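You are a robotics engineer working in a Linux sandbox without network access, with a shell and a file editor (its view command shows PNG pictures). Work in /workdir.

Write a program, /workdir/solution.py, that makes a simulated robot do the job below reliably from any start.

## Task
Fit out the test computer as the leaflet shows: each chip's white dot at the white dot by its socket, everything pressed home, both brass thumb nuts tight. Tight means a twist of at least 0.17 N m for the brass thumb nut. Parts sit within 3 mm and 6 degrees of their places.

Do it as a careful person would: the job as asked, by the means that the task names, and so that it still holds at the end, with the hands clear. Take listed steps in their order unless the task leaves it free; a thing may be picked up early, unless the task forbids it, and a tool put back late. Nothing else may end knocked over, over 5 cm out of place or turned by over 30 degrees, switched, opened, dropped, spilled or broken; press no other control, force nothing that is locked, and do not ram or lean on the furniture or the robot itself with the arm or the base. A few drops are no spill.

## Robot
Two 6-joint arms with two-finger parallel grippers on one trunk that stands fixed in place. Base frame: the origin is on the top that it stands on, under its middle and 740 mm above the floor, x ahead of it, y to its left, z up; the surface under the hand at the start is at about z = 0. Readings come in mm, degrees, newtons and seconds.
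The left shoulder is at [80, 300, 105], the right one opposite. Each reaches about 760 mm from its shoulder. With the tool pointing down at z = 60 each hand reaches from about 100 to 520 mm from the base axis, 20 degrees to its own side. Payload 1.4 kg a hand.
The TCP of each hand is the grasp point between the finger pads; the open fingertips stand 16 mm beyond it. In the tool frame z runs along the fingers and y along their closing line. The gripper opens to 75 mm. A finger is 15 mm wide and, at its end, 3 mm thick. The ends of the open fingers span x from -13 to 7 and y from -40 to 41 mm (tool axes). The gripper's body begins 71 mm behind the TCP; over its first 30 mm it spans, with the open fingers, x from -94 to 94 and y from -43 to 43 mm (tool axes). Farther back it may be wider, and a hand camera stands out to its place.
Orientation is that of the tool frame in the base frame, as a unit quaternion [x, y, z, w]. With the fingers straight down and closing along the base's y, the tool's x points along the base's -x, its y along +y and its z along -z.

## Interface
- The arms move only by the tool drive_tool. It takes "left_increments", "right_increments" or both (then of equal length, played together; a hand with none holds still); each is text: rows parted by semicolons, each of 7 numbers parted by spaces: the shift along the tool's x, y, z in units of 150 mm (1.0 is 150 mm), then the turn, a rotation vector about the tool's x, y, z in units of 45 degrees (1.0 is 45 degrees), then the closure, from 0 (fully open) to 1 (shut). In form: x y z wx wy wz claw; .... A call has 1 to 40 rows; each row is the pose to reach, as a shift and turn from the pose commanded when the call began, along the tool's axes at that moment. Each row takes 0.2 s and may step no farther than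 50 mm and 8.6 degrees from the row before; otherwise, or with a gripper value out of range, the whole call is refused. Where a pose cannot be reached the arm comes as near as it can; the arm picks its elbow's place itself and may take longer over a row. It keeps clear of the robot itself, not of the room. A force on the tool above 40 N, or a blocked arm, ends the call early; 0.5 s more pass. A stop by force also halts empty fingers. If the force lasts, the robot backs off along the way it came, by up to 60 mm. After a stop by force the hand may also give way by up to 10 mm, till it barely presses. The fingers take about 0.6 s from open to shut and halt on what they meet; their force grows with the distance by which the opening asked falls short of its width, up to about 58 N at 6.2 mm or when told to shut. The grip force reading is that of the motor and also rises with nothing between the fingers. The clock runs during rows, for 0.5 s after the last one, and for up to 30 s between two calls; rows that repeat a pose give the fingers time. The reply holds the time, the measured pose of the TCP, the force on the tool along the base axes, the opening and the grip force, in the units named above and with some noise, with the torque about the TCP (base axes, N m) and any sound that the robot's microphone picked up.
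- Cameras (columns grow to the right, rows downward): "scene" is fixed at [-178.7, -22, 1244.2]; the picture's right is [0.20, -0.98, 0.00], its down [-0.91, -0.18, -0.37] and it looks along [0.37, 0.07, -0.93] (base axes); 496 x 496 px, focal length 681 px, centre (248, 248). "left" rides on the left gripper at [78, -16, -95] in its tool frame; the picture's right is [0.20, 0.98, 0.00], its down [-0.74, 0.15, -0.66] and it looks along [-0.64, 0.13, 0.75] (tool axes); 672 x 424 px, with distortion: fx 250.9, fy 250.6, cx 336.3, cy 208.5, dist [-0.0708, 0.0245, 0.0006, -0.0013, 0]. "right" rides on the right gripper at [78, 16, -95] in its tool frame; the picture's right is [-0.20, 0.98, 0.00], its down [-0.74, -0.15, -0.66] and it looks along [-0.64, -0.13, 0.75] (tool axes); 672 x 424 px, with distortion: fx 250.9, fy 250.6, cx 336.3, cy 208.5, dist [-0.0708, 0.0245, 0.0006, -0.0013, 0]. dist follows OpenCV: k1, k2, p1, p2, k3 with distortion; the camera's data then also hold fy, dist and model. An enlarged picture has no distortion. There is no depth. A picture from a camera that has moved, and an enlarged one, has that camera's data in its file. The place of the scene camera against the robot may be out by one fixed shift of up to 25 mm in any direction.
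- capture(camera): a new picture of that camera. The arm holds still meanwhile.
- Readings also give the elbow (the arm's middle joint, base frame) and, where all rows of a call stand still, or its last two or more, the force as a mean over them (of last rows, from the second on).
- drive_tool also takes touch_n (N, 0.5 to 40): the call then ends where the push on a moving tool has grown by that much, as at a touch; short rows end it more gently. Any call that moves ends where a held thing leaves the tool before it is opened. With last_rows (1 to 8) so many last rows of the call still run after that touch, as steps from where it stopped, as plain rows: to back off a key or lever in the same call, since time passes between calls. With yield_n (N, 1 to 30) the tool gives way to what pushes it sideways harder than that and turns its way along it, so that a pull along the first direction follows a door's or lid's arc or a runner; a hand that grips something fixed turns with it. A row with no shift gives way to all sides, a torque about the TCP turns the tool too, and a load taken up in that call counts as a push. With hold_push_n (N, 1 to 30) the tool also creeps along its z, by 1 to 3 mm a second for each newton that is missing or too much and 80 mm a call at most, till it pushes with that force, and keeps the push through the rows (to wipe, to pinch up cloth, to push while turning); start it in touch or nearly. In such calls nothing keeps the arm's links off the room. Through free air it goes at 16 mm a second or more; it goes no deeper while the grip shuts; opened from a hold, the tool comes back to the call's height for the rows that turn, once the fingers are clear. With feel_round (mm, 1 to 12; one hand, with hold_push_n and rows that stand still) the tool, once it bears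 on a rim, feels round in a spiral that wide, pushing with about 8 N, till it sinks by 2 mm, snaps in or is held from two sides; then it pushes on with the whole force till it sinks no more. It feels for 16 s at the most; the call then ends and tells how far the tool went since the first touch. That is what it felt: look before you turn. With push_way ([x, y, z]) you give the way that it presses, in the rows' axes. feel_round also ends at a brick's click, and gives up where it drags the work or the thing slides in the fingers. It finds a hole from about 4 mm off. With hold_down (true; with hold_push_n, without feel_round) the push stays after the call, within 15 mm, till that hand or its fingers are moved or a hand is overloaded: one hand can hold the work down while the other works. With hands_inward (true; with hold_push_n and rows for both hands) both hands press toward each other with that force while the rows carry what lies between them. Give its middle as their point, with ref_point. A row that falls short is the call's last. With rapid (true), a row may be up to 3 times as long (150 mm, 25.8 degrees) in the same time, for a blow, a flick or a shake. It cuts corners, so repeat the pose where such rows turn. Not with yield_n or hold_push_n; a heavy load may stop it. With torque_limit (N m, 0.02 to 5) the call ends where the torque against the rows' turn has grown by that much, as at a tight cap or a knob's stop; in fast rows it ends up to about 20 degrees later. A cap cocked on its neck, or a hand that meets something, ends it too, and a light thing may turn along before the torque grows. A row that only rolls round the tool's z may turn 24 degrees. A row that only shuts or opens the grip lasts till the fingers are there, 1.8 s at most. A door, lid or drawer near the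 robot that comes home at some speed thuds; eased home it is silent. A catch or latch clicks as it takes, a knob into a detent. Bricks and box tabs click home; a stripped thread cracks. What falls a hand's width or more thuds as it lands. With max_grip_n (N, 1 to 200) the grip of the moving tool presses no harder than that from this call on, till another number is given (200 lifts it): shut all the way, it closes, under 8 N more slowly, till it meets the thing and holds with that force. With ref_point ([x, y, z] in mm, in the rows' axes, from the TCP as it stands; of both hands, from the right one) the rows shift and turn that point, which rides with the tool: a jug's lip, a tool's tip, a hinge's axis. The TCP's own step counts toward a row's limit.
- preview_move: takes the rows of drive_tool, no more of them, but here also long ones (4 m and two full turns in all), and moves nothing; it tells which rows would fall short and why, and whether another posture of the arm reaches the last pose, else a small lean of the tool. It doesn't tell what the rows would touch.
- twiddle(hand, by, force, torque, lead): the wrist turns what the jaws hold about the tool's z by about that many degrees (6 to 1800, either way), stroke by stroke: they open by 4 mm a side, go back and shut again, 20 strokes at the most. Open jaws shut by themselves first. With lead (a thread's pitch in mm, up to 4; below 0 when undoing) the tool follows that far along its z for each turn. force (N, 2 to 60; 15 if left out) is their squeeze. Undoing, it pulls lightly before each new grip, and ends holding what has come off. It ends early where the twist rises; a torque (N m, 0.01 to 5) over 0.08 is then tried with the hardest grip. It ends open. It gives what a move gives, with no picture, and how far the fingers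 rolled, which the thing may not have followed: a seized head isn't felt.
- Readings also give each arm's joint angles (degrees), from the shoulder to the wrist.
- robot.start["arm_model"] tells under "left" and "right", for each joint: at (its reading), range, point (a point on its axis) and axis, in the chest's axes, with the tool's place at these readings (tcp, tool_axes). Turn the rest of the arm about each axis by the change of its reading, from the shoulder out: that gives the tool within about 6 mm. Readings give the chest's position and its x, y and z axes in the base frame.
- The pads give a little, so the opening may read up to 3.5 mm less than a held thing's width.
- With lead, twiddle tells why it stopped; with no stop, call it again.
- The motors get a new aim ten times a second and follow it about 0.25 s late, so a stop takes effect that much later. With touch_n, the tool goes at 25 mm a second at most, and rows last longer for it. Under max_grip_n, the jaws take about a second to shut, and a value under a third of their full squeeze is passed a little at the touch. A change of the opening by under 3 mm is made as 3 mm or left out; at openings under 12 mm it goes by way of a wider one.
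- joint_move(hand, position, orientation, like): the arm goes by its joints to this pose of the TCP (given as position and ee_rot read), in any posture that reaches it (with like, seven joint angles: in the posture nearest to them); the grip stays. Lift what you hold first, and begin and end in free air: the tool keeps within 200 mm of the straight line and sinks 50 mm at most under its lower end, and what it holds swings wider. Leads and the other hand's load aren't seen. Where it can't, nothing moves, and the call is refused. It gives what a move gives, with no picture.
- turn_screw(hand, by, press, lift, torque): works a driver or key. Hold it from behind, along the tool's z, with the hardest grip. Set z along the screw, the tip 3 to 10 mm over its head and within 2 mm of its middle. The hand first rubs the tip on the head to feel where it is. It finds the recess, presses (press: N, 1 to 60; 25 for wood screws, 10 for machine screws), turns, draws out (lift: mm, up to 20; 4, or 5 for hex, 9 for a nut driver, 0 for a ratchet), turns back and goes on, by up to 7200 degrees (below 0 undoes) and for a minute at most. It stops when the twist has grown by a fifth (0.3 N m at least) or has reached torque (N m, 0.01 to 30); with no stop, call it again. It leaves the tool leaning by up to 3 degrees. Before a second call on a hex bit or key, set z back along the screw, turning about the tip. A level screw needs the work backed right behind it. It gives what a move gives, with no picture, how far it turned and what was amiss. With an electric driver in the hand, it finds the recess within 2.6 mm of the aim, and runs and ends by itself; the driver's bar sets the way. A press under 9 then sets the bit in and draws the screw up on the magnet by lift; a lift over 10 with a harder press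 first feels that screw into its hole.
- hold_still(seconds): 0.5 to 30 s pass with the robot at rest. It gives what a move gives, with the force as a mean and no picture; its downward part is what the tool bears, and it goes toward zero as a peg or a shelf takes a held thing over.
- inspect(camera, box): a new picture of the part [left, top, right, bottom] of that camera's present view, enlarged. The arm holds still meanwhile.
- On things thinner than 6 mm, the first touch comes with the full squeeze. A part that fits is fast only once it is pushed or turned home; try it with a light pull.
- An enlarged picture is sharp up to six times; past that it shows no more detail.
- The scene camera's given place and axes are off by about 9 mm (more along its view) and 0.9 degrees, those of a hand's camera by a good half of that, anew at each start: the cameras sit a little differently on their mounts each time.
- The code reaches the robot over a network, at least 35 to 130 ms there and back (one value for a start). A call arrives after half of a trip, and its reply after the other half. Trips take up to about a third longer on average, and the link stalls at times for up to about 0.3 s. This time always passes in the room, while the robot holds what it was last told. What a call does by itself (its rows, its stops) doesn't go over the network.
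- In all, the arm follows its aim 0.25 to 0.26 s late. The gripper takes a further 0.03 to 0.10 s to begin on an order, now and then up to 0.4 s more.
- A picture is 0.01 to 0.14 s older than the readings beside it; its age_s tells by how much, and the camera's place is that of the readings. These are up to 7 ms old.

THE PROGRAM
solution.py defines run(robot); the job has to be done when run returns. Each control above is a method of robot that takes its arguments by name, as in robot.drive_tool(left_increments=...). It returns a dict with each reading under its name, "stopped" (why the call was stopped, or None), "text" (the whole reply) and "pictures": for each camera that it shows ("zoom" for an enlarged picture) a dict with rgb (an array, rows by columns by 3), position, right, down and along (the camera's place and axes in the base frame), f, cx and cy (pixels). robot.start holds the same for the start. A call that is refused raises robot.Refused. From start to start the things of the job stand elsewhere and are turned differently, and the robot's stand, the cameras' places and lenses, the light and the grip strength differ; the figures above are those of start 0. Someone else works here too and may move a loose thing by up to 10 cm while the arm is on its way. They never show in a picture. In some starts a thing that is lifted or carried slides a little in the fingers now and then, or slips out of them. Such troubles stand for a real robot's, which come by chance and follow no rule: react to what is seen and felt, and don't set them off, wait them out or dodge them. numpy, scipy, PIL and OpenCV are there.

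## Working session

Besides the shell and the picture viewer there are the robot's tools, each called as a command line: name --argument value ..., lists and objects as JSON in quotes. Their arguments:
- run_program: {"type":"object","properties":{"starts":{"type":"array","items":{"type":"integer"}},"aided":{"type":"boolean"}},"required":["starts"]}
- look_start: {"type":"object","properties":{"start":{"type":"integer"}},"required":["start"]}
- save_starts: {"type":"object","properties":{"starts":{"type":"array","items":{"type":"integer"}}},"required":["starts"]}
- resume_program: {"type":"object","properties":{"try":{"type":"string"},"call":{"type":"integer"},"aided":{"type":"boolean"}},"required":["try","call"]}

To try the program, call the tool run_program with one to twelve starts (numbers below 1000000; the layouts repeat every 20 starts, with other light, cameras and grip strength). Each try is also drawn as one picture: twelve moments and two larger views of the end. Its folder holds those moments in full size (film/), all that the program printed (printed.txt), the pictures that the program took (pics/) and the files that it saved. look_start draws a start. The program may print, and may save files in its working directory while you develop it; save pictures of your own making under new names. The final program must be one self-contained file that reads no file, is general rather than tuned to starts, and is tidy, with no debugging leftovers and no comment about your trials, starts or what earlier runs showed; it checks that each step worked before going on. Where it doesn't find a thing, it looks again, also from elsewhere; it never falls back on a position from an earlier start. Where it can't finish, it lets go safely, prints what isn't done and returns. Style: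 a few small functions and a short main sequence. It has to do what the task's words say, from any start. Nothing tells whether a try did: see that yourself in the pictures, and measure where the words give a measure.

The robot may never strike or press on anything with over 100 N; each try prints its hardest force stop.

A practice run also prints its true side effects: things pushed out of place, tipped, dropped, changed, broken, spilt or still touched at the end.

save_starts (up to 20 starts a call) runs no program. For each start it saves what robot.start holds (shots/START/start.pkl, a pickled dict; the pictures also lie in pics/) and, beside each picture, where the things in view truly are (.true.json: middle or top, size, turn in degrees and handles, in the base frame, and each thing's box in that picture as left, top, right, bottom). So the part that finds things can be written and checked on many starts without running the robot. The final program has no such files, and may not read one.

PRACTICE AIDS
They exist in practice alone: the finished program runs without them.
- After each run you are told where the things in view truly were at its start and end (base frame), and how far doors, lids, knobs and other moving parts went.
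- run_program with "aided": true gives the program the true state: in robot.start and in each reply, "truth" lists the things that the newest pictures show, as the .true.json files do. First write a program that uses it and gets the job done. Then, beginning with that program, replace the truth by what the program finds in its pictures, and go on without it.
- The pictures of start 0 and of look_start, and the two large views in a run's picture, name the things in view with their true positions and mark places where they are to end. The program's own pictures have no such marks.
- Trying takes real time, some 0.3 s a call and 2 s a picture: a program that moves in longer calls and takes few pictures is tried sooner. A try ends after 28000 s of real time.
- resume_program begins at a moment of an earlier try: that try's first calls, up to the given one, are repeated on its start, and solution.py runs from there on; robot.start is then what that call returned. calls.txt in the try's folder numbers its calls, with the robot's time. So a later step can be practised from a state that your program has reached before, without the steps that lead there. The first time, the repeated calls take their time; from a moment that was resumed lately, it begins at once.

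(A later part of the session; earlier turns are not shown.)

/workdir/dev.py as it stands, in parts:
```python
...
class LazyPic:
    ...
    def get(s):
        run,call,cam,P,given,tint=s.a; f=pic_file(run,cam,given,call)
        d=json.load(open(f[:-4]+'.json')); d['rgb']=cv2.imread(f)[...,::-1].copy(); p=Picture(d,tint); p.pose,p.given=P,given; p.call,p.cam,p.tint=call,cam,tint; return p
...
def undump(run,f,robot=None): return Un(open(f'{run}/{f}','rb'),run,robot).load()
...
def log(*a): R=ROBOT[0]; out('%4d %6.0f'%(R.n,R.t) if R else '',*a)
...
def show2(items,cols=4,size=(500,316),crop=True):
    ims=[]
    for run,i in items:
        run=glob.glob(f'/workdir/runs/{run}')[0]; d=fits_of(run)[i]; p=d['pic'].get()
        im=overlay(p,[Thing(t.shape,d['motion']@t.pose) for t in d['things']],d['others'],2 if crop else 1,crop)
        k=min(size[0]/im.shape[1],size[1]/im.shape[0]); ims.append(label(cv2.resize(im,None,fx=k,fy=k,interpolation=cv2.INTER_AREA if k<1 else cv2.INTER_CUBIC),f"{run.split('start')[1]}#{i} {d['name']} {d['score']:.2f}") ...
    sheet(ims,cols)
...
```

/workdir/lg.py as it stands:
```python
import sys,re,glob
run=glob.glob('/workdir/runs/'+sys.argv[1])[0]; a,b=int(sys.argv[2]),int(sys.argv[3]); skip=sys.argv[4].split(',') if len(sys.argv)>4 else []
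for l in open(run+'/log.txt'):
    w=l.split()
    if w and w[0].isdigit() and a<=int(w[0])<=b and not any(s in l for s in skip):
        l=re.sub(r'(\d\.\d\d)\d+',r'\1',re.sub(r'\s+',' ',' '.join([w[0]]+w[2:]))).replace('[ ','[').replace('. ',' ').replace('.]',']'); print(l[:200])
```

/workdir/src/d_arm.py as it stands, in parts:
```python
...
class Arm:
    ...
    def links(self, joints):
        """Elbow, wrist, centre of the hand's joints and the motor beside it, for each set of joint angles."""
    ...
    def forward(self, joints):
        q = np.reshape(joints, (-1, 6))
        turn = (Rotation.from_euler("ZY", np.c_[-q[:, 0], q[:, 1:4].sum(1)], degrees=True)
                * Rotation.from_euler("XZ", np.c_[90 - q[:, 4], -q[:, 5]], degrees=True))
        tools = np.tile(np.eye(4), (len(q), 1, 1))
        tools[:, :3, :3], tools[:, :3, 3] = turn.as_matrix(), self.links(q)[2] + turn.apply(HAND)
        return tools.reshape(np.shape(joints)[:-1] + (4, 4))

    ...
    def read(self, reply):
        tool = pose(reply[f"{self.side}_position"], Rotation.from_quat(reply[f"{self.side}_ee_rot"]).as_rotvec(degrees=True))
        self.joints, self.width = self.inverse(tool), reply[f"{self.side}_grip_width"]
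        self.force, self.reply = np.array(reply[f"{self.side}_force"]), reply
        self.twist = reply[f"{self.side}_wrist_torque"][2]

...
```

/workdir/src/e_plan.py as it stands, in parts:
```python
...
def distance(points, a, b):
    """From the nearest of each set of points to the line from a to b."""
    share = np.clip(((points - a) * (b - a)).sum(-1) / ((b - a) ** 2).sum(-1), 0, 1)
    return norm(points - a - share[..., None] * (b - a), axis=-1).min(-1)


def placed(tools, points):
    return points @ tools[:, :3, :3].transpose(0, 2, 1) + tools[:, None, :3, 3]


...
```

View /workdir/v/a.png

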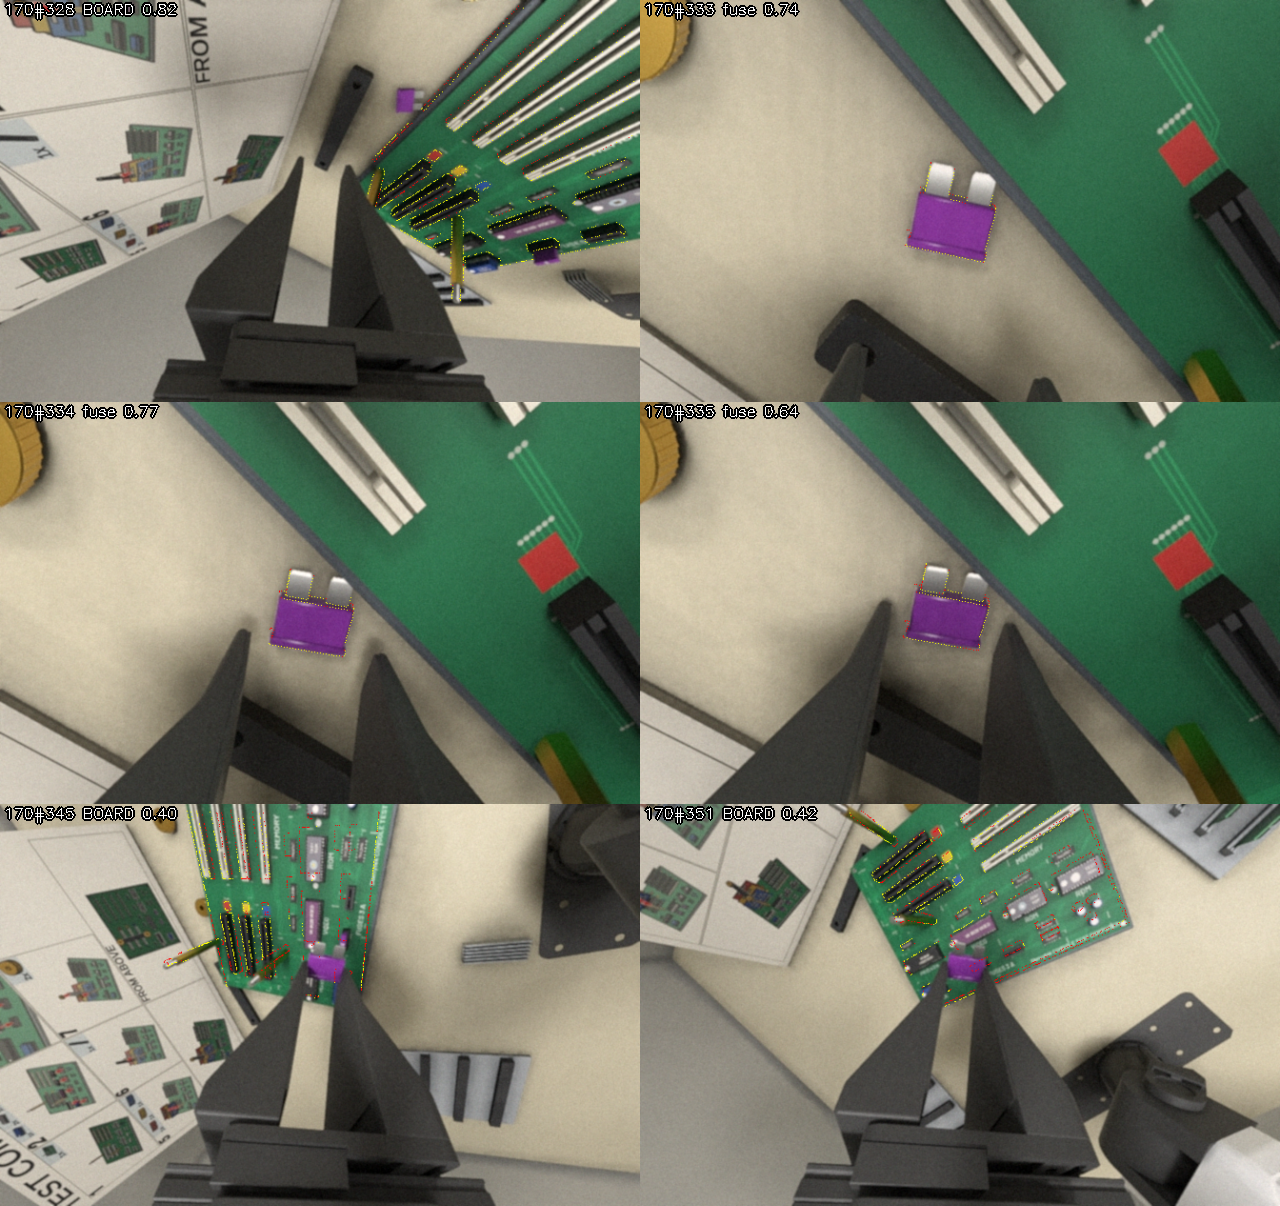

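```bash
cd /workdir && cat > t102.py <<'E'
from dev import *
import collections
R=collections.defaultdict(list)
for run in sorted(glob.glob('/workdir/runs/07[89]_*')+glob.glob('/workdir/runs/080_*')):
    if not os.path.exists(run+'/drives.pkl'): continue
    L=open(run+'/log.txt').read().split('\n'); D={d['n']:d for d in undump(run,'drives.pkl')}; arms=undump(run,'cell.pkl').arms
    for i,l in enumerate(L):
        if ' gripped' not in l: continue
        n=int(l.split()[0]); m=[x for x in L[:i] if 'MOVE' in x][-1]
        if n+1 not in D or 'TROUBLE' in L[i+1]: continue
        a=arms[D[n]['side']=='right']; z=[a.forward(D[k]['joints']+D[k]['offsets'])[2,3] for k in (n,n+1)]
        R[m.split()[3]].append((round(z[1]-z[0],1),run[-12:],n,D[n+1]['force'][2]))
for k,v in R.items(): v.sort(); print(k,len(v),'median',v[len(v)//2][0],v[:3])
E
python t102.py; grep -h "SHOWN" runs/07[89]_*/log.txt runs/080_*/log.txt | awk '$4<0.42||$5<0.42' | cut -c1-130; grep -n "SHOWN 0.[0-3]" -A2 runs/080_start174/log.txt runs/080_start172/log.txt | cut -c1-150
```

```text
processor 34 median 23.2 [(np.float64(20.0), '078_start138', 134, np.float64(-2.5)), (np.float64(21.3), '078_start150', 115, np.float64(-0.9)), (np.float64(21.4), '079_start143', 182, np.float64(-0.6))]
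video 35 median 22.4 [(np.float64(19.4), '079_start158', 147, np.float64(-1.6)), (np.float64(19.6), '078_start138', 170, np.float64(-0.6)), (np.float64(19.7), '078_start141', 168, np.float64(-0.5))]
ROM 71 median 22.7 [(np.float64(18.2), '080_start175', 197, np.float64(-1.2)), (np.float64(19.3), '078_start138', 234, np.float64(-0.2)), (np.float64(19.5), '080_start175', 167, np.float64(-1.0))]
clock 35 median 22.1 [(np.float64(17.4), '079_start147', 247, np.float64(-2.6)), (np.float64(19.0), '079_start148', 239, np.float64(-0.6)), (np.float64(19.4), '080_start174', 238, np.float64(-1.4))]
fuse 112 median 15.1 [(np.float64(2.3), '080_start170', 595, np.float64(-8.1)), (np.float64(10.0), '079_start140', 372, np.float64(-1.2)), (np.float64(10.5), '080_start161', 416, np.float64(-1.0))]
heat 40 median 15.1 [(np.float64(12.6), '079_start145', 415, np.float64(-2.5)), (np.float64(12.8), '080_start174', 510, np.float64(0.1)), (np.float64(12.9), '078_start139', 509, np.float64(-0.8))]
memory 124 median 22.4 [(np.float64(19.3), '078_start150', 738, np.float64(-2.3)), (np.float64(19.3), '080_start162', 639, np.float64(-0.6)), (np.float64(19.3), '080_start174', 613, np.float64(-2.1))]
red 31 median 21.5 [(np.float64(18.6), '080_start159', 613, np.float64(-1.5)), (np.float64(20.4), '078_start139', 698, np.float64(-2.3)), (np.float64(20.5), '078_start125', 648, np.float64(-1.4))]
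yellow 31 median 21.8 [(np.float64(19.3), '080_start174', 734, np.float64(-1.4)), (np.float64(20.1), '079_start147', 676, np.float64(-1.3)), (np.float64(20.3), '080_start175', 784, np.float64(-0.7))]
blue 31 median 22.0 [(np.float64(19.4), '078_start156', 781, np.float64(-1.0)), (np.float64(20.0), '078_start139', 760, np.float64(-1.4)), (np.float64(20.1), '080_start161', 776, np.float64(-0.8))]
clamp 31 median 18.4 [(np.float64(14.2), '080_start176', 844, np.float64(-1.1)), (np.float64(16.9), '079_start145', 742, np.float64(-1.4)), (np.float64(17.0), '078_start138', 828, np.float64(-0.7))]
thumb 65 median 13.2 [(np.float64(8.9), '079_start147', 798, np.float64(-1.1)), (np.float64(9.1), '080_start172', 807, np.float64(-1.0)), (np.float64(10.1), '079_start149', 965, np.float64(-1.4))]
 557   1009 SHOWN 0.34574794343553783 0.8277621425703399 [-4.79  0.07 -0.75 -0.05 -7.1  -0.07]
```

```bash
cd /workdir && python lg.py 080_start174 266 286 | cut -c1-200; grep -n "SHOWN" -A3 runs/080_start170/log.txt | grep -B1 -A1 "fit#318" | head -5; python lg.py 080_start172 372 380 | cut -c1-160 | grep "SHOWN\|joint"
```

```text
266 gripped [-1.27 -0 -2.35 -0 -0.81 -0 ] 18.2
267 held [-4 -2 5] tilt 90 est 5 w 18.2 F [0.6 -1.2 -1.2]
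268 held [1 4 5] tilt 85 est 87 w 18.2 F [-0.9 1.6 -1.4]
272 fit#189 show_held fuse 0.67 n=123 [0.1 -2.5 -2 0 0.1 -0.1] 0.0s
272 fit#190 show_held FINGERS 0.85 n=75 [-0 0 -0 0 0 0] 0.3s
272 SHOWN 0.45 0.84 [1.04 0.02 -4.83 -0.02 1.86 -0.14]
272 fit#191 joint 0.45 n=156
272 fit#192 joint 0.45 n=156
272 stood -69.53 4.52e-15 [([319.0, 57.0, 184.0], [178.0, 189.0], -132.0, 85)]
273 held [-2 2 1] tilt 61 est 60 w 18.2 F [0.9 0.2 1.9]
274 fit#193 sight BOARD 0.86 n=387 [0.9 0.1 -0.6 0 -0 0.2] 0.2s
275 held [-2 2 1] tilt 60 est 60 w 18.2 F [-0.3 0.5 0.1]
276 held [-2 2 2] tilt 60 est 60 w 18.8 F [0.3 0.3 0 ]
277 held [-2 1 1] tilt 60 est 60 w 18.8 F [1 -2 -1.6]
277 wipe 6 [-12.46 0.71 -17.95] [1 -2 -1.6] 7.5 18.8 [([317.0, 324.0, 52.0], [43.0, 61.0], 22.0, 60)]
278 held [-2 1 1] tilt 59 est 59 w 18.8 F [1.1 -2.8 -0.6]
278 wipe 9 [-12.26 0.69 -15.81] [1.1 -2.8 -0.6] 7.2 18.8 [([317.0, 324.0, 54.0], [45.0, 63.0], 21.0, 59)]
279 held [-1 1 1] tilt 58 est 58 w 18.8 F [1.5 -2.5 -1.3]
279 wipe 12 [-11.75 0.85 -12.18] [1.5 -2.5 -1.3] 7.4 18.8 [([317.0, 324.0, 58.0], [48.0, 67.0], 21.0, 58)]
280 held [-1 -1 2] tilt 54 est 58 w 18.8 F [0.8 -3.3 0.6]
280 wipe 15 [-10.77 0.6 -7.17] [0.8 -3.3 0.6] 7.0 18.8 [([317.0, 324.0, 63.0], [53.0, 72.0], 20.0, 54)]
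281 held [-0 -1 0] tilt 47 est 57 w 18.8 F [2.1 -4.2 -2.1]
281 wipe 18 [-9.18 0.78 -4.64] [2.1 -4.2 -2.1] 7.4 18.8 [([317.0, 325.0, 64.0], [54.0, 74.0], 18.0, 47)]
282 held [-0 -2 -0] tilt 30 est 57 w 19.0 F [1.6 -2.9 -1.6]
282 wipe 21 [-5.27 1.02 -1.16] [1.6 -2.9 -1.6] 5.1 19.0 [([315.0, 327.0, 67.0], [55.0, 78.0], 13.0, 30)]
283 held [1 -6 -2] tilt 5 est 58 w 18.8 F [0.9 -3 -1.6]
283 wipe 24 [-0.73 2.34 2.2 ] [0.9 -3 -1.6] 4.7 18.8 [([313.0, 327.0, 69.0], [59.0, 79.0], 4.0, 5)]
284 REPLY drive_tool {} | stopped in row 4 (left hand): the held thing left the tool; the commanded pose is now the measured one | left joints allow a turn about the tool's z of: [220.0, -20.0]
285 TROUBLE Lost('the fuse is not where it was')
635: 557   1009 SHOWN 0.34574794343553783 0.8277621425703399 [-4.79  0.07 -0.75 -0.05 -7.1  -0.07]
636- 557   1009    fit#318 joint 0.35 n=182
637- 557   1009    fit#319 joint 0.35 n=182
```

```bash
cd /workdir && python -c "
from dev import *
show2([('080_start170',316),('080_start170',318),('080_start170',319),('080_start174',189),('080_start174',191),('080_start174',192)],3,(430,272),crop=False)"; grep -h "SHOWN" runs/07[5-9]_*/log.txt runs/080_*/log.txt | awk '{print int($4*20)/20}' | sort | uniq -c; grep -c "held thing left" runs/07[5-9]_*/log.txt runs/080_*/log.txt | grep -v ":0"
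```

```text
      1 0.3
      2 0.35
      1 0.4
      8 0.45
      9 0.5
     43 0.55
    100 0.6
    148 0.65
    152 0.7
    189 0.75
    197 0.8
    199 0.85
    107 0.9
     37 0.95
runs/075_start114/log.txt:1
runs/076_start135/log.txt:1
runs/077_start125/log.txt:1
runs/078_start125/log.txt:1
runs/078_start139/log.txt:1
runs/080_start170/log.txt:1
runs/080_start174/log.txt:1
```

View /workdir/v/a.png

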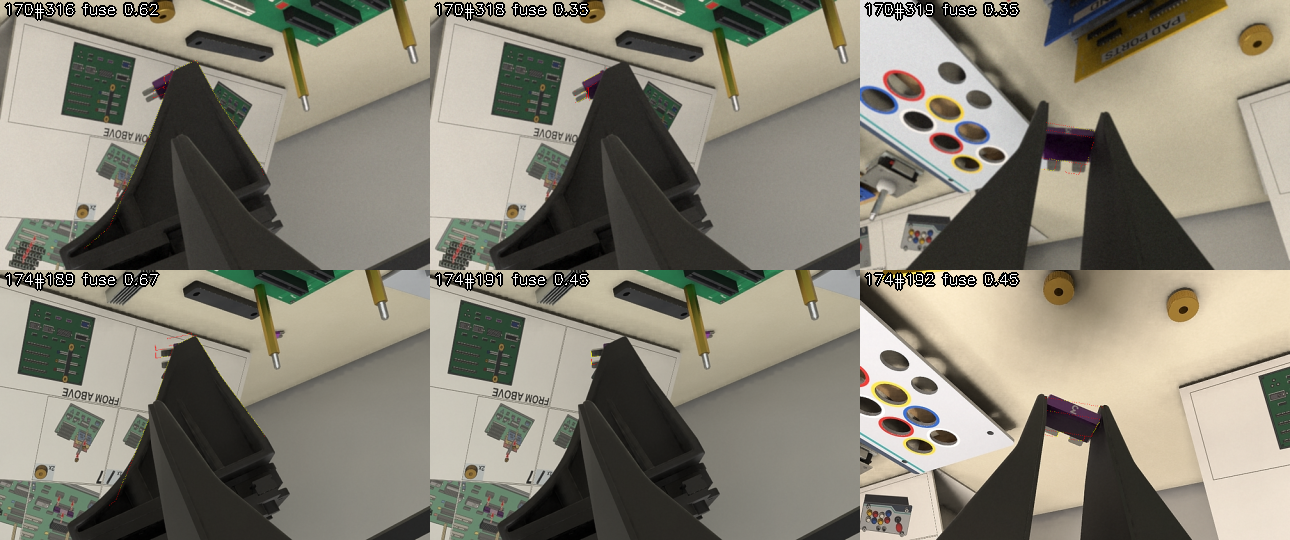

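```bash
cd /workdir && cat > t103.py <<'E'
import glob
for run in sorted(glob.glob('/workdir/runs/07[2-9]_*')+glob.glob('/workdir/runs/080_*')):
    try: L=open(run+'/log.txt').read().split('\n')
    except: continue
    for i,l in enumerate(L):
        if 'SHOWN' in l and float(l.split()[3])<0.575:
            m=[x for x in L[:i] if 'MOVE' in x][-1]
            if m.split()[3]!='fuse' and float(l.split()[3])>0.5: continue
            k=sum('SHOWN' in x for x in L[L.index(m):i])
            nxt=[x for x in L[i+1:] if 'SHOWN' in x or 'TROUBLE' in x or 'pushed' in x][0]
            st=[x for x in L[i+1:i+5] if 'stood' in x]
            print(run[-12:],m.split()[3],k,'%.2f'%float(l.split()[3]),l[l.index('['):],'stood %.0f'%float(st[0].split()[3]) if st else '','->',' '.join(nxt.split()[2:5])[:40])
E
python t103.py
```

```text
/072_start80 fuse 0 0.51 [-0.94 -0.12 -0.33 -0.01 -1.81  0.03] stood -109 -> SHOWN 0.9138256756859405 0.8388118505744
/072_start80 fuse 2 0.56 [-1.68  0.12  1.11 -0.05 -1.07  0.09] stood -1 -> SHOWN 0.6550718359340985 0.8932290449282
/072_start80 fuse 0 0.56 [ 0.83  0.14  0.06  0.05  2.43 -0.21] stood -85 -> SHOWN 0.9126077206522432 0.8457457509834
/072_start81 fuse 0 0.53 [ 0.38 -0.02 -0.3   0.04  0.17 -0.01]  -> pushed 20 0.16347656880816003
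/072_start84 fuse 0 0.56 [ 0.19 -0.17  0.06 -0.04 -0.79  0.19] stood -88 -> SHOWN 0.7236490339386632 0.9134006587418
/072_start86 fuse 0 0.56 [-0.29 -0.32 -0.39  0.03  4.63 -0.28] stood -72 -> SHOWN 0.8516778717351677 0.8753967075139
/072_start86 fuse 2 0.55 [ 1.3  -0.07 -0.53  0.02  4.87  0.03] stood -5 -> SHOWN 0.6969180267305796 0.8021954739324
/072_start89 fuse 0 0.57 [-0.92  0.16 -0.48 -0.01 -0.9  -0.11] stood -87 -> SHOWN 0.5881373213513641 0.5799201604403
/072_start91 fuse 0 0.57 [-0.21 -0.32 -0.47  0.04  6.03 -0.18] stood -73 -> SHOWN 0.6781068575745095 0.9477244648106
/072_start91 fuse 3 0.54 [-0.05 -0.1   0.04  0.02 -0.4  -0.04]  -> pushed 20 0.5137101075338493
/072_start91 fuse 0 0.53 [ 0.13 -0.35 -0.49 -0.01 -1.    0.23] stood -88 -> SHOWN 0.8653673338639829 0.7621126241571
/074_start93 fuse 0 0.47 [-0.34 -0.03 -0.15 -0.04 -0.95  0.09] stood -88 -> SHOWN 0.9397041565636753 0.8749186428136
075_start105 fuse 0 0.53 [-0.15  0.02 -0.33  0.   -4.48 -0.04] stood -92 -> SHOWN 0.8277852854137248 0.7536574446698
075_start107 fuse 3 0.55 [ 0.32 -0.16 -0.47  0.03  1.9   0.02]  -> pushed 20 -0.9437524657894567
075_start112 fuse 3 0.56 [ 0.55 -0.03  0.02  0.03  3.98  0.18]  -> pushed 20 -0.0037427385227965983
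075_start113 fuse 2 0.56 [-1.67  0.    0.44 -0.07 -5.42  0.21] stood -5 -> SHOWN 0.6885996245667368 0.8643982114332
076_start116 fuse 0 0.41 [ 2.3  -0.32 -3.22  0.01  0.04  0.13] stood -87 -> SHOWN 0.95168659475042 0.748208883069409
076_start119 fuse 0 0.53 [-2.65  0.03  1.99 -0.01 -2.56  0.07] stood -54 -> SHOWN 0.8669080038819066 0.7527679060904
076_start120 fuse 0 0.48 [ 0.37 -0.22 -0.9  -0.01 -1.46  0.23] stood -109 -> SHOWN 0.9056153043143348 0.9019071350135
076_start134 fuse 0 0.53 [-0.23 -0.1  -0.14 -0.   -0.86  0.08] stood -88 -> SHOWN 0.7573666683260628 0.8323667160707
076_start135 fuse 0 0.39 [-1.04  0.45 -1.9  -0.04  1.2   0.19] stood -87 -> SHOWN 0.36225935003575566 0.650883223959
076_start135 fuse 1 0.36 [ -5.99   0.01   2.22  -0.04 -15.13  -0.04] stood -27 -> TROUBLE Lost('the fuse
077_start136 fuse 0 0.56 [-0.84  0.02 -0.12 -0.07 -2.41 -0.01] stood -80 -> SHOWN 0.8135909076251335 0.9081489982097
077_start154 fuse 0 0.47 [ 1.06  0.02 -4.34 -0.01  2.45  0.  ] stood -69 -> SHOWN 0.6903015293472118 0.8321268523582
078_start137 fuse 0 0.57 [-0.5  -0.01 -0.21  0.01 -0.47 -0.02] stood -87 -> SHOWN 0.8819405957525678 0.7983059200806
078_start138 fuse 0 0.55 [-0.13  0.01 -0.26 -0.04  0.33  0.04]  -> pushed 20 0.39020318522054737
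078_start139 fuse 0 0.55 [-0.55 -0.06 -0.16  0.03 -1.21  0.04] stood -68 -> SHOWN 0.6924625721312528 0.7329870679508
078_start141 fuse 0 0.54 [-0.36 -0.1  -0.97  0.    0.85 -0.06]  -> pushed 20 0.08694660419172377
078_start144 fuse 0 0.56 [-0.09 -0.19 -0.88  0.04 -1.4   0.04] stood -89 -> SHOWN 0.8662136586172026 0.8722196063476
079_start140 memory 0 0.50 [ 0.5   0.32 -5.16  0.02 -0.04  0.41]  -> pushed 22 5.886986448150383
079_start145 fuse 0 0.48 [-0.79  0.24  2.11  0.01  0.66  0.11] stood -88 -> SHOWN 0.7990570428045055 0.7908422057409
079_start146 fuse 0 0.49 [-1.27  0.29  2.94 -0.01 -0.75  0.01] stood -67 -> SHOWN 0.6793026940579723 0.8667391416311
079_start151 fuse 0 0.57 [-0.17  0.03  0.12 -0.    3.31  0.13] stood -71 -> SHOWN 0.7367529845438455 0.7727881986963
079_start153 fuse 0 0.54 [-0.41 -0.27 -0.14 -0.03 -1.29  0.18] stood -88 -> SHOWN 0.8940612517718255 0.7921676741883
080_start161 fuse 0 0.56 [ 0.41  0.08  0.08 -0.01  0.25  0.01] stood -77 -> SHOWN 0.8350329565239046 0.9187066728980
080_start164 fuse 0 0.45 [-0.07 -0.36 -0.49 -0.02 -3.96  0.21] stood -91 -> SHOWN 0.867419064396352 0.90603700216276
080_start170 fuse 3 0.52 [ 0.13  0.01 -0.59 -0.03 -1.81  0.2 ]  -> pushed 20 0.5637899953780805
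080_start170 fuse 0 0.35 [-4.79  0.07 -0.75 -0.05 -7.1  -0.07] stood -88 -> TROUBLE Lost('the fuse
080_start172 fuse 0 0.49 [-1.32 -0.31 -0.22  0.03  0.25  0.23] stood -87 -> SHOWN 0.8990820903766075 0.8587394599376
080_start174 fuse 0 0.45 [ 1.04  0.02 -4.83 -0.02  1.86 -0.14] stood -70 -> TROUBLE Lost('the fuse
```

```bash
cd /workdir && python lg.py 080_start175 438 585 | grep -v "fit#\|LOOKOUT\|candidate\|score \| held " | cut -c1-330
```

```text
439 seen at seat 0.86 0.15 0.15 [-0.06 -0.1 0.16 0.12 0 0.03]
439 CHECKPOINT
439 STEP 7 heat sink
439 MOVE heat sink left False grip 21.23 [132.54 335.38 0.17 -0.11 0.6 93.67] [-24.42 307.35] tilt 29.99 [23.15 -6.2 22.96]
445 REPLY drive_tool {} | None | left hand out of reach, approached as far as the arm can: row 5 (row 5: the arm would meet the robot's body; short by 4.0 mm and 1.0 degrees) / left joints allow a tur
446 TROUBLE Trouble('the hand met something')
449 MOVE heat sink left False DRAG 7.58 [130.57 334.9 0.17 -0.11 0.6 93.94] [12.16 68.94] tilt 14.27 [-2.53 -2.25 29.02]
457 dragged [8.27 4.24 -8.18 1.64 -2.81 0.33] [-1 -2.2 0.5] [([140.0, 349.0, 6.0], [0.0, 13.0], 92.0, 0)]
461 FOUND heat sink loose [135.57 346.21 0.12 0.02 0.73 -86.09]
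464 CONFIRMED heat sink True [134.89 346.18 0.03 -0.68 0.47 -86.13]
464 MOVE heat sink left False DRAG 6.49 [134.89 346.18 0.03 -0.68 0.47 -86.13] [17.5 30.31] tilt -0.36 [0.06 2.98 28.36]
472 dragged [-0.05 -6.33 -2.19 -0.86 -0.35 0.36] [-0.2 -1.4 2 ] [([143.0, 352.0, 6.0], [0.0, 13.0], 90.0, 0)]
477 FOUND heat sink loose [138.63 350.85 0.07 0.48 0.32 -88.41]
480 CONFIRMED heat sink True [138.19 350.24 -0.06 -0.64 0.35 -88.32]
480 MOVE heat sink left True grip 5.18 [138.19 350.24 -0.06 -0.64 0.35 -88.32] [134.16 -2.6 ] tilt 10.0 [-11.99 0 16.93]
491 REPLY drive_tool {} | None | left hand out of reach, approached as far as the arm can: row 2 (row 2: the arm would meet the robot's body; short by 4.0 mm and 0.0 degrees) / left joints allow a tur
492 TROUBLE Trouble('the fingers do not get round the heat sink')
495 MOVE heat sink left False DRAG 6.47 [135.72 350.22 -0.06 -0.64 0.35 -88.28] [6.08 34.47] tilt -0.37 [-0.04 3.01 28.36]
503 dragged [1.33 -4.07 -1.81 -0.51 -0.74 0.33] [-0.9 -1.4 0.4] [([145.0, 357.0, 6.0], [0.0, 13.0], 91.0, 0)]
507 FOUND heat sink loose [139.85 354.39 0.28 0.26 0.75 -88 ]
510 CONFIRMED heat sink True [139.89 355.42 -0.15 -0.18 -0.11 -88.17]
510 MOVE heat sink left True grip 12.54 [139.89 355.42 -0.15 -0.11 0.18 91.83] [132.46 -7.79] tilt 14.99 [2.5 0 17.05]
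517 REPLY drive_tool {} | None | left hand out of reach, approached as far as the arm can: row 2 (row 2: the arm would meet the robot's body; short by 4.0 mm and 0.0 degrees) / left joints allow a tur
518 TROUBLE Trouble('the fingers do not get round the heat sink')
521 MOVE heat sink left False DRAG 6.44 [137.54 354.54 -0.15 -0.11 0.18 92.12] [-12.16 68.94] tilt -0.19 [0.01 -3.18 28.33]
530 dragged [5.45 0.04 -5.34 0.24 -1.63 0.43] [0 -0.9 0.1] [([143.0, 366.0, 6.0], [0.0, 13.0], 90.0, 0)]
534 FOUND heat sink loose [138.26 364.11 0.26 0.4 0.61 -88.24]
537 CONFIRMED heat sink True [138.43 364.4 -0.12 -0.38 0.21 -88.35]
537 MOVE heat sink left True grip 11.42 [138.43 364.4 -0.12 -0.38 0.21 -88.35] [133.92 -16.76] tilt -1.40e-14 [-11 0 16.3]
546 REPLY drive_tool {} | None | left hand out of reach, approached as far as the arm can: row 5 (row 5: the arm would meet the robot's body; short by 4.0 mm and 0.0 degrees) / left joints allow a tur
548 touched 1.42 [3.69 1.01 -0 -0.13 0.09 -0.16] [-0.4 0.8 0.5]
551 REPLY drive_tool {} | None | left hand out of reach, approached as far as the arm can: row 6 (row 6: the arm would meet the robot's body; short by 4.0 mm and 0.0 degrees) / left joints allow a tur
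553 touched -0.21 [-1.08 0.62 0.13 0.08 -0.07 0.23] [-1 -1.2 0.6]
554 gripped [1.06 -0 -0.09 -0 -0.1 -0 ] 18.3
556 REPLY drive_tool {} | None | left hand out of reach, approached as far as the arm can: row 8 (row 8: the arm would meet the robot's body; short by 2.0 mm and 5.0 degrees) / left joints allow a tur
557 TROUBLE Trouble('the arm was stopped on its way')
565 MOVE heat sink left True grip 2.10 [251.49 506.18 0 0 0 150 ] [20.86 -158.54] tilt -1.40e-14 [-1 0 16.3]
573 touched -0.95 [0.16 -0.45 -0.16 0.34 0.2 0.06] [0.1 0.8 6 ]
574 gripped [0.36 -0 0.09 0 -0.17 -0 ] 18.6
577 miss [-3.46 0.6 -13.07 0.08 -0.08 0.29] in hand [-0.03 0.16 0.07 0.11 0.15 -0.39]
582 miss [0.22 0.82 0.63 0.19 -0.23 -0.09] in hand [-0.01 0.08 0.14 0 0.11 -0.36]
585 miss [-0.44 0.35 0.98 -0.13 -0.01 0.08] in hand [-0 0.2 -0.02 0.09 0.03 -0.33]
```

```bash
cd /workdir && python lg.py 080_start191 371 450 | grep -v "fit#\|LOOKOUT\|candidate\|score \| held " | cut -c1-330;  python lg.py 080_start170 329 352 | grep -v "fit#\|LOOKOUT\|candidate\|score \| held " | cut -c1-330
```

```text
371 seen at seat 0.79 0.28 0.17 [0.15 -0.04 0.27 -0.07 -0.48 -0.12]
371 CHECKPOINT
371 STEP 6 fuse
371 MOVE fuse left False DRAG 43.01 [-51.58 404 -0.1 0.03 0.03 41.36] [65.78 23.94] tilt 29.66 [12.97 1.2 20.91]
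379 dragged [-4.66 -4.98 3.03 -1.22 1.33 -0.39] [-2.1 -2.1 4.5] [([36.0, 429.0, 3.0], [0.0, 5.0], -53.0, 90), ([189.0, 206.0, 26.0], [17.0, 36.0], 90.0, 0)]
387 FOUND fuse loose [20.32 430.75 -0.2 -0.01 -0.56 41.13]
390 CONFIRMED fuse True [20.04 433.94 -0.05 0.09 -0.11 40.48]
390 MOVE fuse left True grip 8.13 [20.04 433.94 -0.05 0.09 -0.11 40.48] [162.67 -262.56] tilt -1.40e-14 [1 0 16.3]
401 REPLY drive_tool {} | None | left hand out of reach, approached as far as the arm can: row 4 (row 4: the arm would meet the robot's body; short by 4.0 mm and 0.0 degrees) / left joints allow a tur
403 touched 3.14 [6.42 -4.8 0.04 1.2 0.67 -0.77] [1.8 -1.4 -1.9]
407 REPLY drive_tool {} | None | left hand out of reach, approached as far as the arm can: row 4 (row 4: the arm would meet the robot's body; short by 3.0 mm and 0.0 degrees) / left joints allow a tur
408 TROUBLE Trouble('the hand met something')
411 MOVE fuse left False DRAG 4.88 [19.44 435.09 -0.05 0.09 -0.11 40.32] [32.89 11.97] tilt 0.03 [8.24 1.01 20.65]
423 dragged [-7.83 -4.02 2.62 -0.71 2.47 -0.62] [-2.8 -1.9 8 ] [([69.0, 442.0, 3.0], [0.0, 5.0], -53.0, 89), ([189.0, 206.0, 26.0], [17.0, 36.0], 90.0, 0)]
428 FOUND fuse loose [39.9 442.37 -0.18 0.08 -0.18 40.29]
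432 CONFIRMED fuse True [44.51 440.48 -0.06 0.12 0.04 39.85]
432 MOVE fuse left True grip 5.06 [44.51 440.48 -0.06 0.12 0.04 39.85] [138.2 -269.1] tilt -1.40e-14 [1 0 16.3]
441 touched 2.34 [1.68 -0.69 -0.16 -0.13 0.06 -0.41] [0.9 0.3 11.6]
446 touched 0.19 [0.4 -0.84 -0.18 -0.12 -0.04 -0.19] [0.7 -0.1 7.5]
447 gripped [-0.38 0 0.42 0 0.22 0 ] 18.1
329 seen at seat 0.93 -0.20 0.52 [0.35 0.08 -0.47 0.96 -1.58 -0.58]
329 CHECKPOINT
329 STEP 5 fuse
329 room 1
329 MOVE fuse left False DRAG 4.86 [232.93 503.78 2.69 22.47 20.2 -73.53] [-32.89 -11.97] tilt 21.91 [0.09 0.85 18.4 ]
331 REPLY drive_tool {} | None | left hand out of reach, approached as far as the arm can: row 6 (row 6: the arm would meet the robot's body; short by 1.0 mm and 4.0 degrees) / left joints allow a tur
332 TROUBLE Trouble('the arm was stopped on its way')
337 room 1
337 MOVE fuse left False DRAG 4.86 [232.93 503.78 2.69 22.47 20.2 -73.53] [-32.89 -11.97] tilt 21.91 [0.09 0.85 18.4 ]
346 dragged [7.01 7.7 1.25 1.24 -0.99 0.13] [2 1.8 4.4] [([134.0, 691.0, 3.0], [0.0, 5.0], -45.0, 90), ([204.0, 487.0, 3.0], [0.0, 5.0], -166.0, 90)]
351 FOUND fuse loose [206.85 494.85 -0.12 0.18 -0.12 -76.41]
```

```bash
cd /workdir && cat > t104.py <<'E'
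from dev import *
import re
def rooms(arm, joints, opening):
    jaw, both = JAW_SKIN + (0, opening / 2, 0), np.r_[joints, joints - arm.offsets]
    out=[]
    for S in (CORE_SKIN,np.r_[jaw, jaw * (1, -1, 1)]):
        hand = placed(arm.forward(both), S * (1, np.sign(arm.foot.imag), 1))
        ground = arm.foot + 22 * np.exp(-1j * np.radians(both[:, :1]))
        shoulder = np.stack([ground.real, ground.imag, np.full(ground.shape, SHOULDER[1])], -1)
        out.append([norm(np.maximum(abs(abs(hand) - (58, 300, 0)) - (39, 102, 61), 0), axis=2).min(1) - 7,
            norm(hand - shoulder, axis=2).min(1) - 54, distance(hand, shoulder, arm.links(both)[0][:, None]) - 38])
    return np.array(out)
for run in sorted(glob.glob('/workdir/runs/07[2-9]_*')+glob.glob('/workdir/runs/080_*')):
    if not os.path.exists(run+'/drives.pkl'): continue
    L=open(run+'/log.txt').read().split('\n')
    if not any("robot's body" in l for l in L): continue
    D={d['n']:d for d in undump(run,'drives.pkl')}; arms=undump(run,'cell.pkl').arms
    for i,l in enumerate(L):
        if "robot's body" not in l: continue
        n=int(l.split()[0]); d=D.get(n) or D.get(n+1)
        if d is None: continue
        a=arms[d['side']=='right']; w=d.get('width',30)
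        r=rooms(a,(d['joints']+d['offsets'])[None],w)
        print(run[-12:],n,re.findall(r'short by[^)]*',l)[0][9:],d['joints'].round(),'w %.0f'%w,'read core',r[0,:,1].round(),'jaw',r[1,:,1].round(),a.forward(d['joints'])[:3,3].round())
print(d.keys())
E
python t104.py
```

```text
/072_start88 338 6.0 mm and 1.0 degrees [ 31. -32. 148.  40. 105.  29.] w 30 read core [17. 34. 50.] jaw [103.  73.  89.] [231. 221.  39.]
/072_start91 342 5.0 mm and 1.0 degrees [ 51. -42. 149.  52. 109.  48.] w 30 read core [28. 33. 49.] jaw [61. 36. 52.] [176. 196.  51.]
075_start106 418 8.0 mm and 0.0 degrees [-81.  10. 111.  56.  92. -26.] w 30 read core [129. 149. 145.] jaw [154. 184. 196.] [ 80. -23.  49.]
075_start111 378 4.0 mm and 1.0 degrees [-90. -22. 145.  52.  88. -52.] w 30 read core [33. 43. 59.] jaw [31. 52. 68.] [ 29. 455.  26.]
076_start119 7 7.0 mm and 0.0 degrees [-63. -18. 137.  78.  67.  98.] w 30 read core [74. 38. 52.] jaw [62. 28. 44.] [212. 366.  88.]
076_start135 744 3.0 mm and 0.0 degrees [-64. -17. 145.  60.  85.  26.] w 30 read core [42. 29. 45.] jaw [12. 23. 39.] [135. 376.  23.]
076_start135 771 4.0 mm and 0.0 degrees [-59. -25. 149.  57.  90.  33.] w 30 read core [41. 19. 35.] jaw [14. 18. 34.] [136. 378.  19.]
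076_start135 776 4.0 mm and 0.0 degrees [-57. -26. 149.  57.  90.  34.] w 30 read core [41. 15. 31.] jaw [16. 14. 30.] [137. 374.  18.]
076_start135 781 1.0 mm and 3.0 degrees [-49. -20. 134.  67.  90.   2.] w 30 read core [88.  8. 12.] jaw [37. 59. 75.] [147. 399.  70.]
077_start128 484 6.0 mm and 1.0 degrees [ 32. -33. 149.  39. 106.  28.] w 30 read core [16. 32. 48.] jaw [102.  73.  89.] [232. 221.  39.]
078_start131 263 1.0 mm and 7.0 degrees [ 21. -34. 133.  74.  90. -17.] w 30 read core [106.  18.  -3.] jaw [69. 29. 45.] [166. 274. 100.]
078_start131 265 10.0 mm and 3.0 degrees [ 55. -33. 131.  80. 103. -10.] w 30 read core [125.  35.  -0.] jaw [65. 25. 41.] [151. 248. 116.]
078_start131 267 1.0 mm and 5.0 degrees [ 55. -33. 131.  80. 103.  -9.] w 30 read core [124.  34.  -2.] jaw [64. 24. 40.] [150. 248. 116.]
078_start131 358 7.0 mm and 1.0 degrees [ 49. -40. 148.  52. 108.  46.] w 30 read core [31. 36. 52.] jaw [64. 38. 54.] [177. 195.  52.]
078_start150 380 4.0 mm and 1.0 degrees [ -5. -17. 135.  54.  88.  -5.] w 30 read core [69.  9. 25.] jaw [132.  94. 110.] [237. 312.  51.]
079_start148 343 6.0 mm and 1.0 degrees [ 32. -34. 150.  39. 106.  29.] w 30 read core [15. 32. 48.] jaw [102.  72.  88.] [232. 221.  39.]
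079_start151 259 1.0 mm and 10.0 degrees [ 21. -34. 134.  74.  90. -20.] w 30 read core [104.  17.   1.] jaw [71. 31. 47.] [169. 274.  98.]
079_start151 352 6.0 mm and 1.0 degrees [ 48. -40. 148.  52. 107.  45.] w 30 read core [31. 36. 52.] jaw [65. 38. 54.] [178. 196.  52.]
080_start162 14 4.0 mm and 6.0 degrees [ 32. -33. 133.  67. 101.   4.] w 30 read core [89.  4. 10.] jaw [92. 64. 80.] [193. 248. 101.]
080_start170 331 1.0 mm and 4.0 degrees [-45. -37. 137.  61.  80. -28.] w 30 read core [71. -4. 11.] jaw [78. 58. 74.] [175. 406.  93.]
080_start175 445 4.0 mm and 1.0 degrees [-60.   4. 136.  68.  82.  12.] w 30 read core [44. 30. 34.] jaw [17. 43. 59.] [135. 364.  29.]
080_start175 491 4.0 mm and 0.0 degrees [-61. -18. 146.  60.  86.  27.] w 30 read core [41. 23. 39.] jaw [14. 18. 34.] [136. 368.  22.]
080_start175 517 4.0 mm and 0.0 degrees [-62. -13. 145.  61.  83.  25.] w 30 read core [36. 26. 42.] jaw [15. 20. 36.] [137. 362.  21.]
080_start175 546 4.0 mm and 0.0 degrees [-57. -25. 149.  56.  90.  30.] w 30 read core [41. 22. 38.] jaw [16. 21. 37.] [138. 381.  18.]
080_start175 551 4.0 mm and 0.0 degrees [-57. -25. 149.  56.  90.  31.] w 30 read core [41. 19. 35.] jaw [15. 18. 34.] [137. 377.  18.]
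080_start175 556 2.0 mm and 5.0 degrees [-48. -20. 134.  66.  91.   1.] w 30 read core [85.  7. 12.] jaw [40. 63. 79.] [150. 402.  68.]
080_start191 363 6.0 mm and 1.0 degrees [ 49. -41. 148.  52. 108.  46.] w 30 read core [30. 35. 51.] jaw [63. 37. 53.] [177. 195.  52.]
080_start191 401 4.0 mm and 0.0 degrees [-90. -21. 145.  51.  89. -52.] w 30 read core [30. 45. 61.] jaw [29. 54. 70.] [ 29. 457.  21.]
080_start191 407 3.0 mm and 0.0 degrees [-91. -23. 144.  53.  88. -52.] w 30 read core [36. 43. 59.] jaw [30. 50. 66.] [ 27. 454.  29.]
dict_keys(['n', 'side', 'told', 'joints', 'force', 'torque', 'kw', 'ok', 'offsets'])
```

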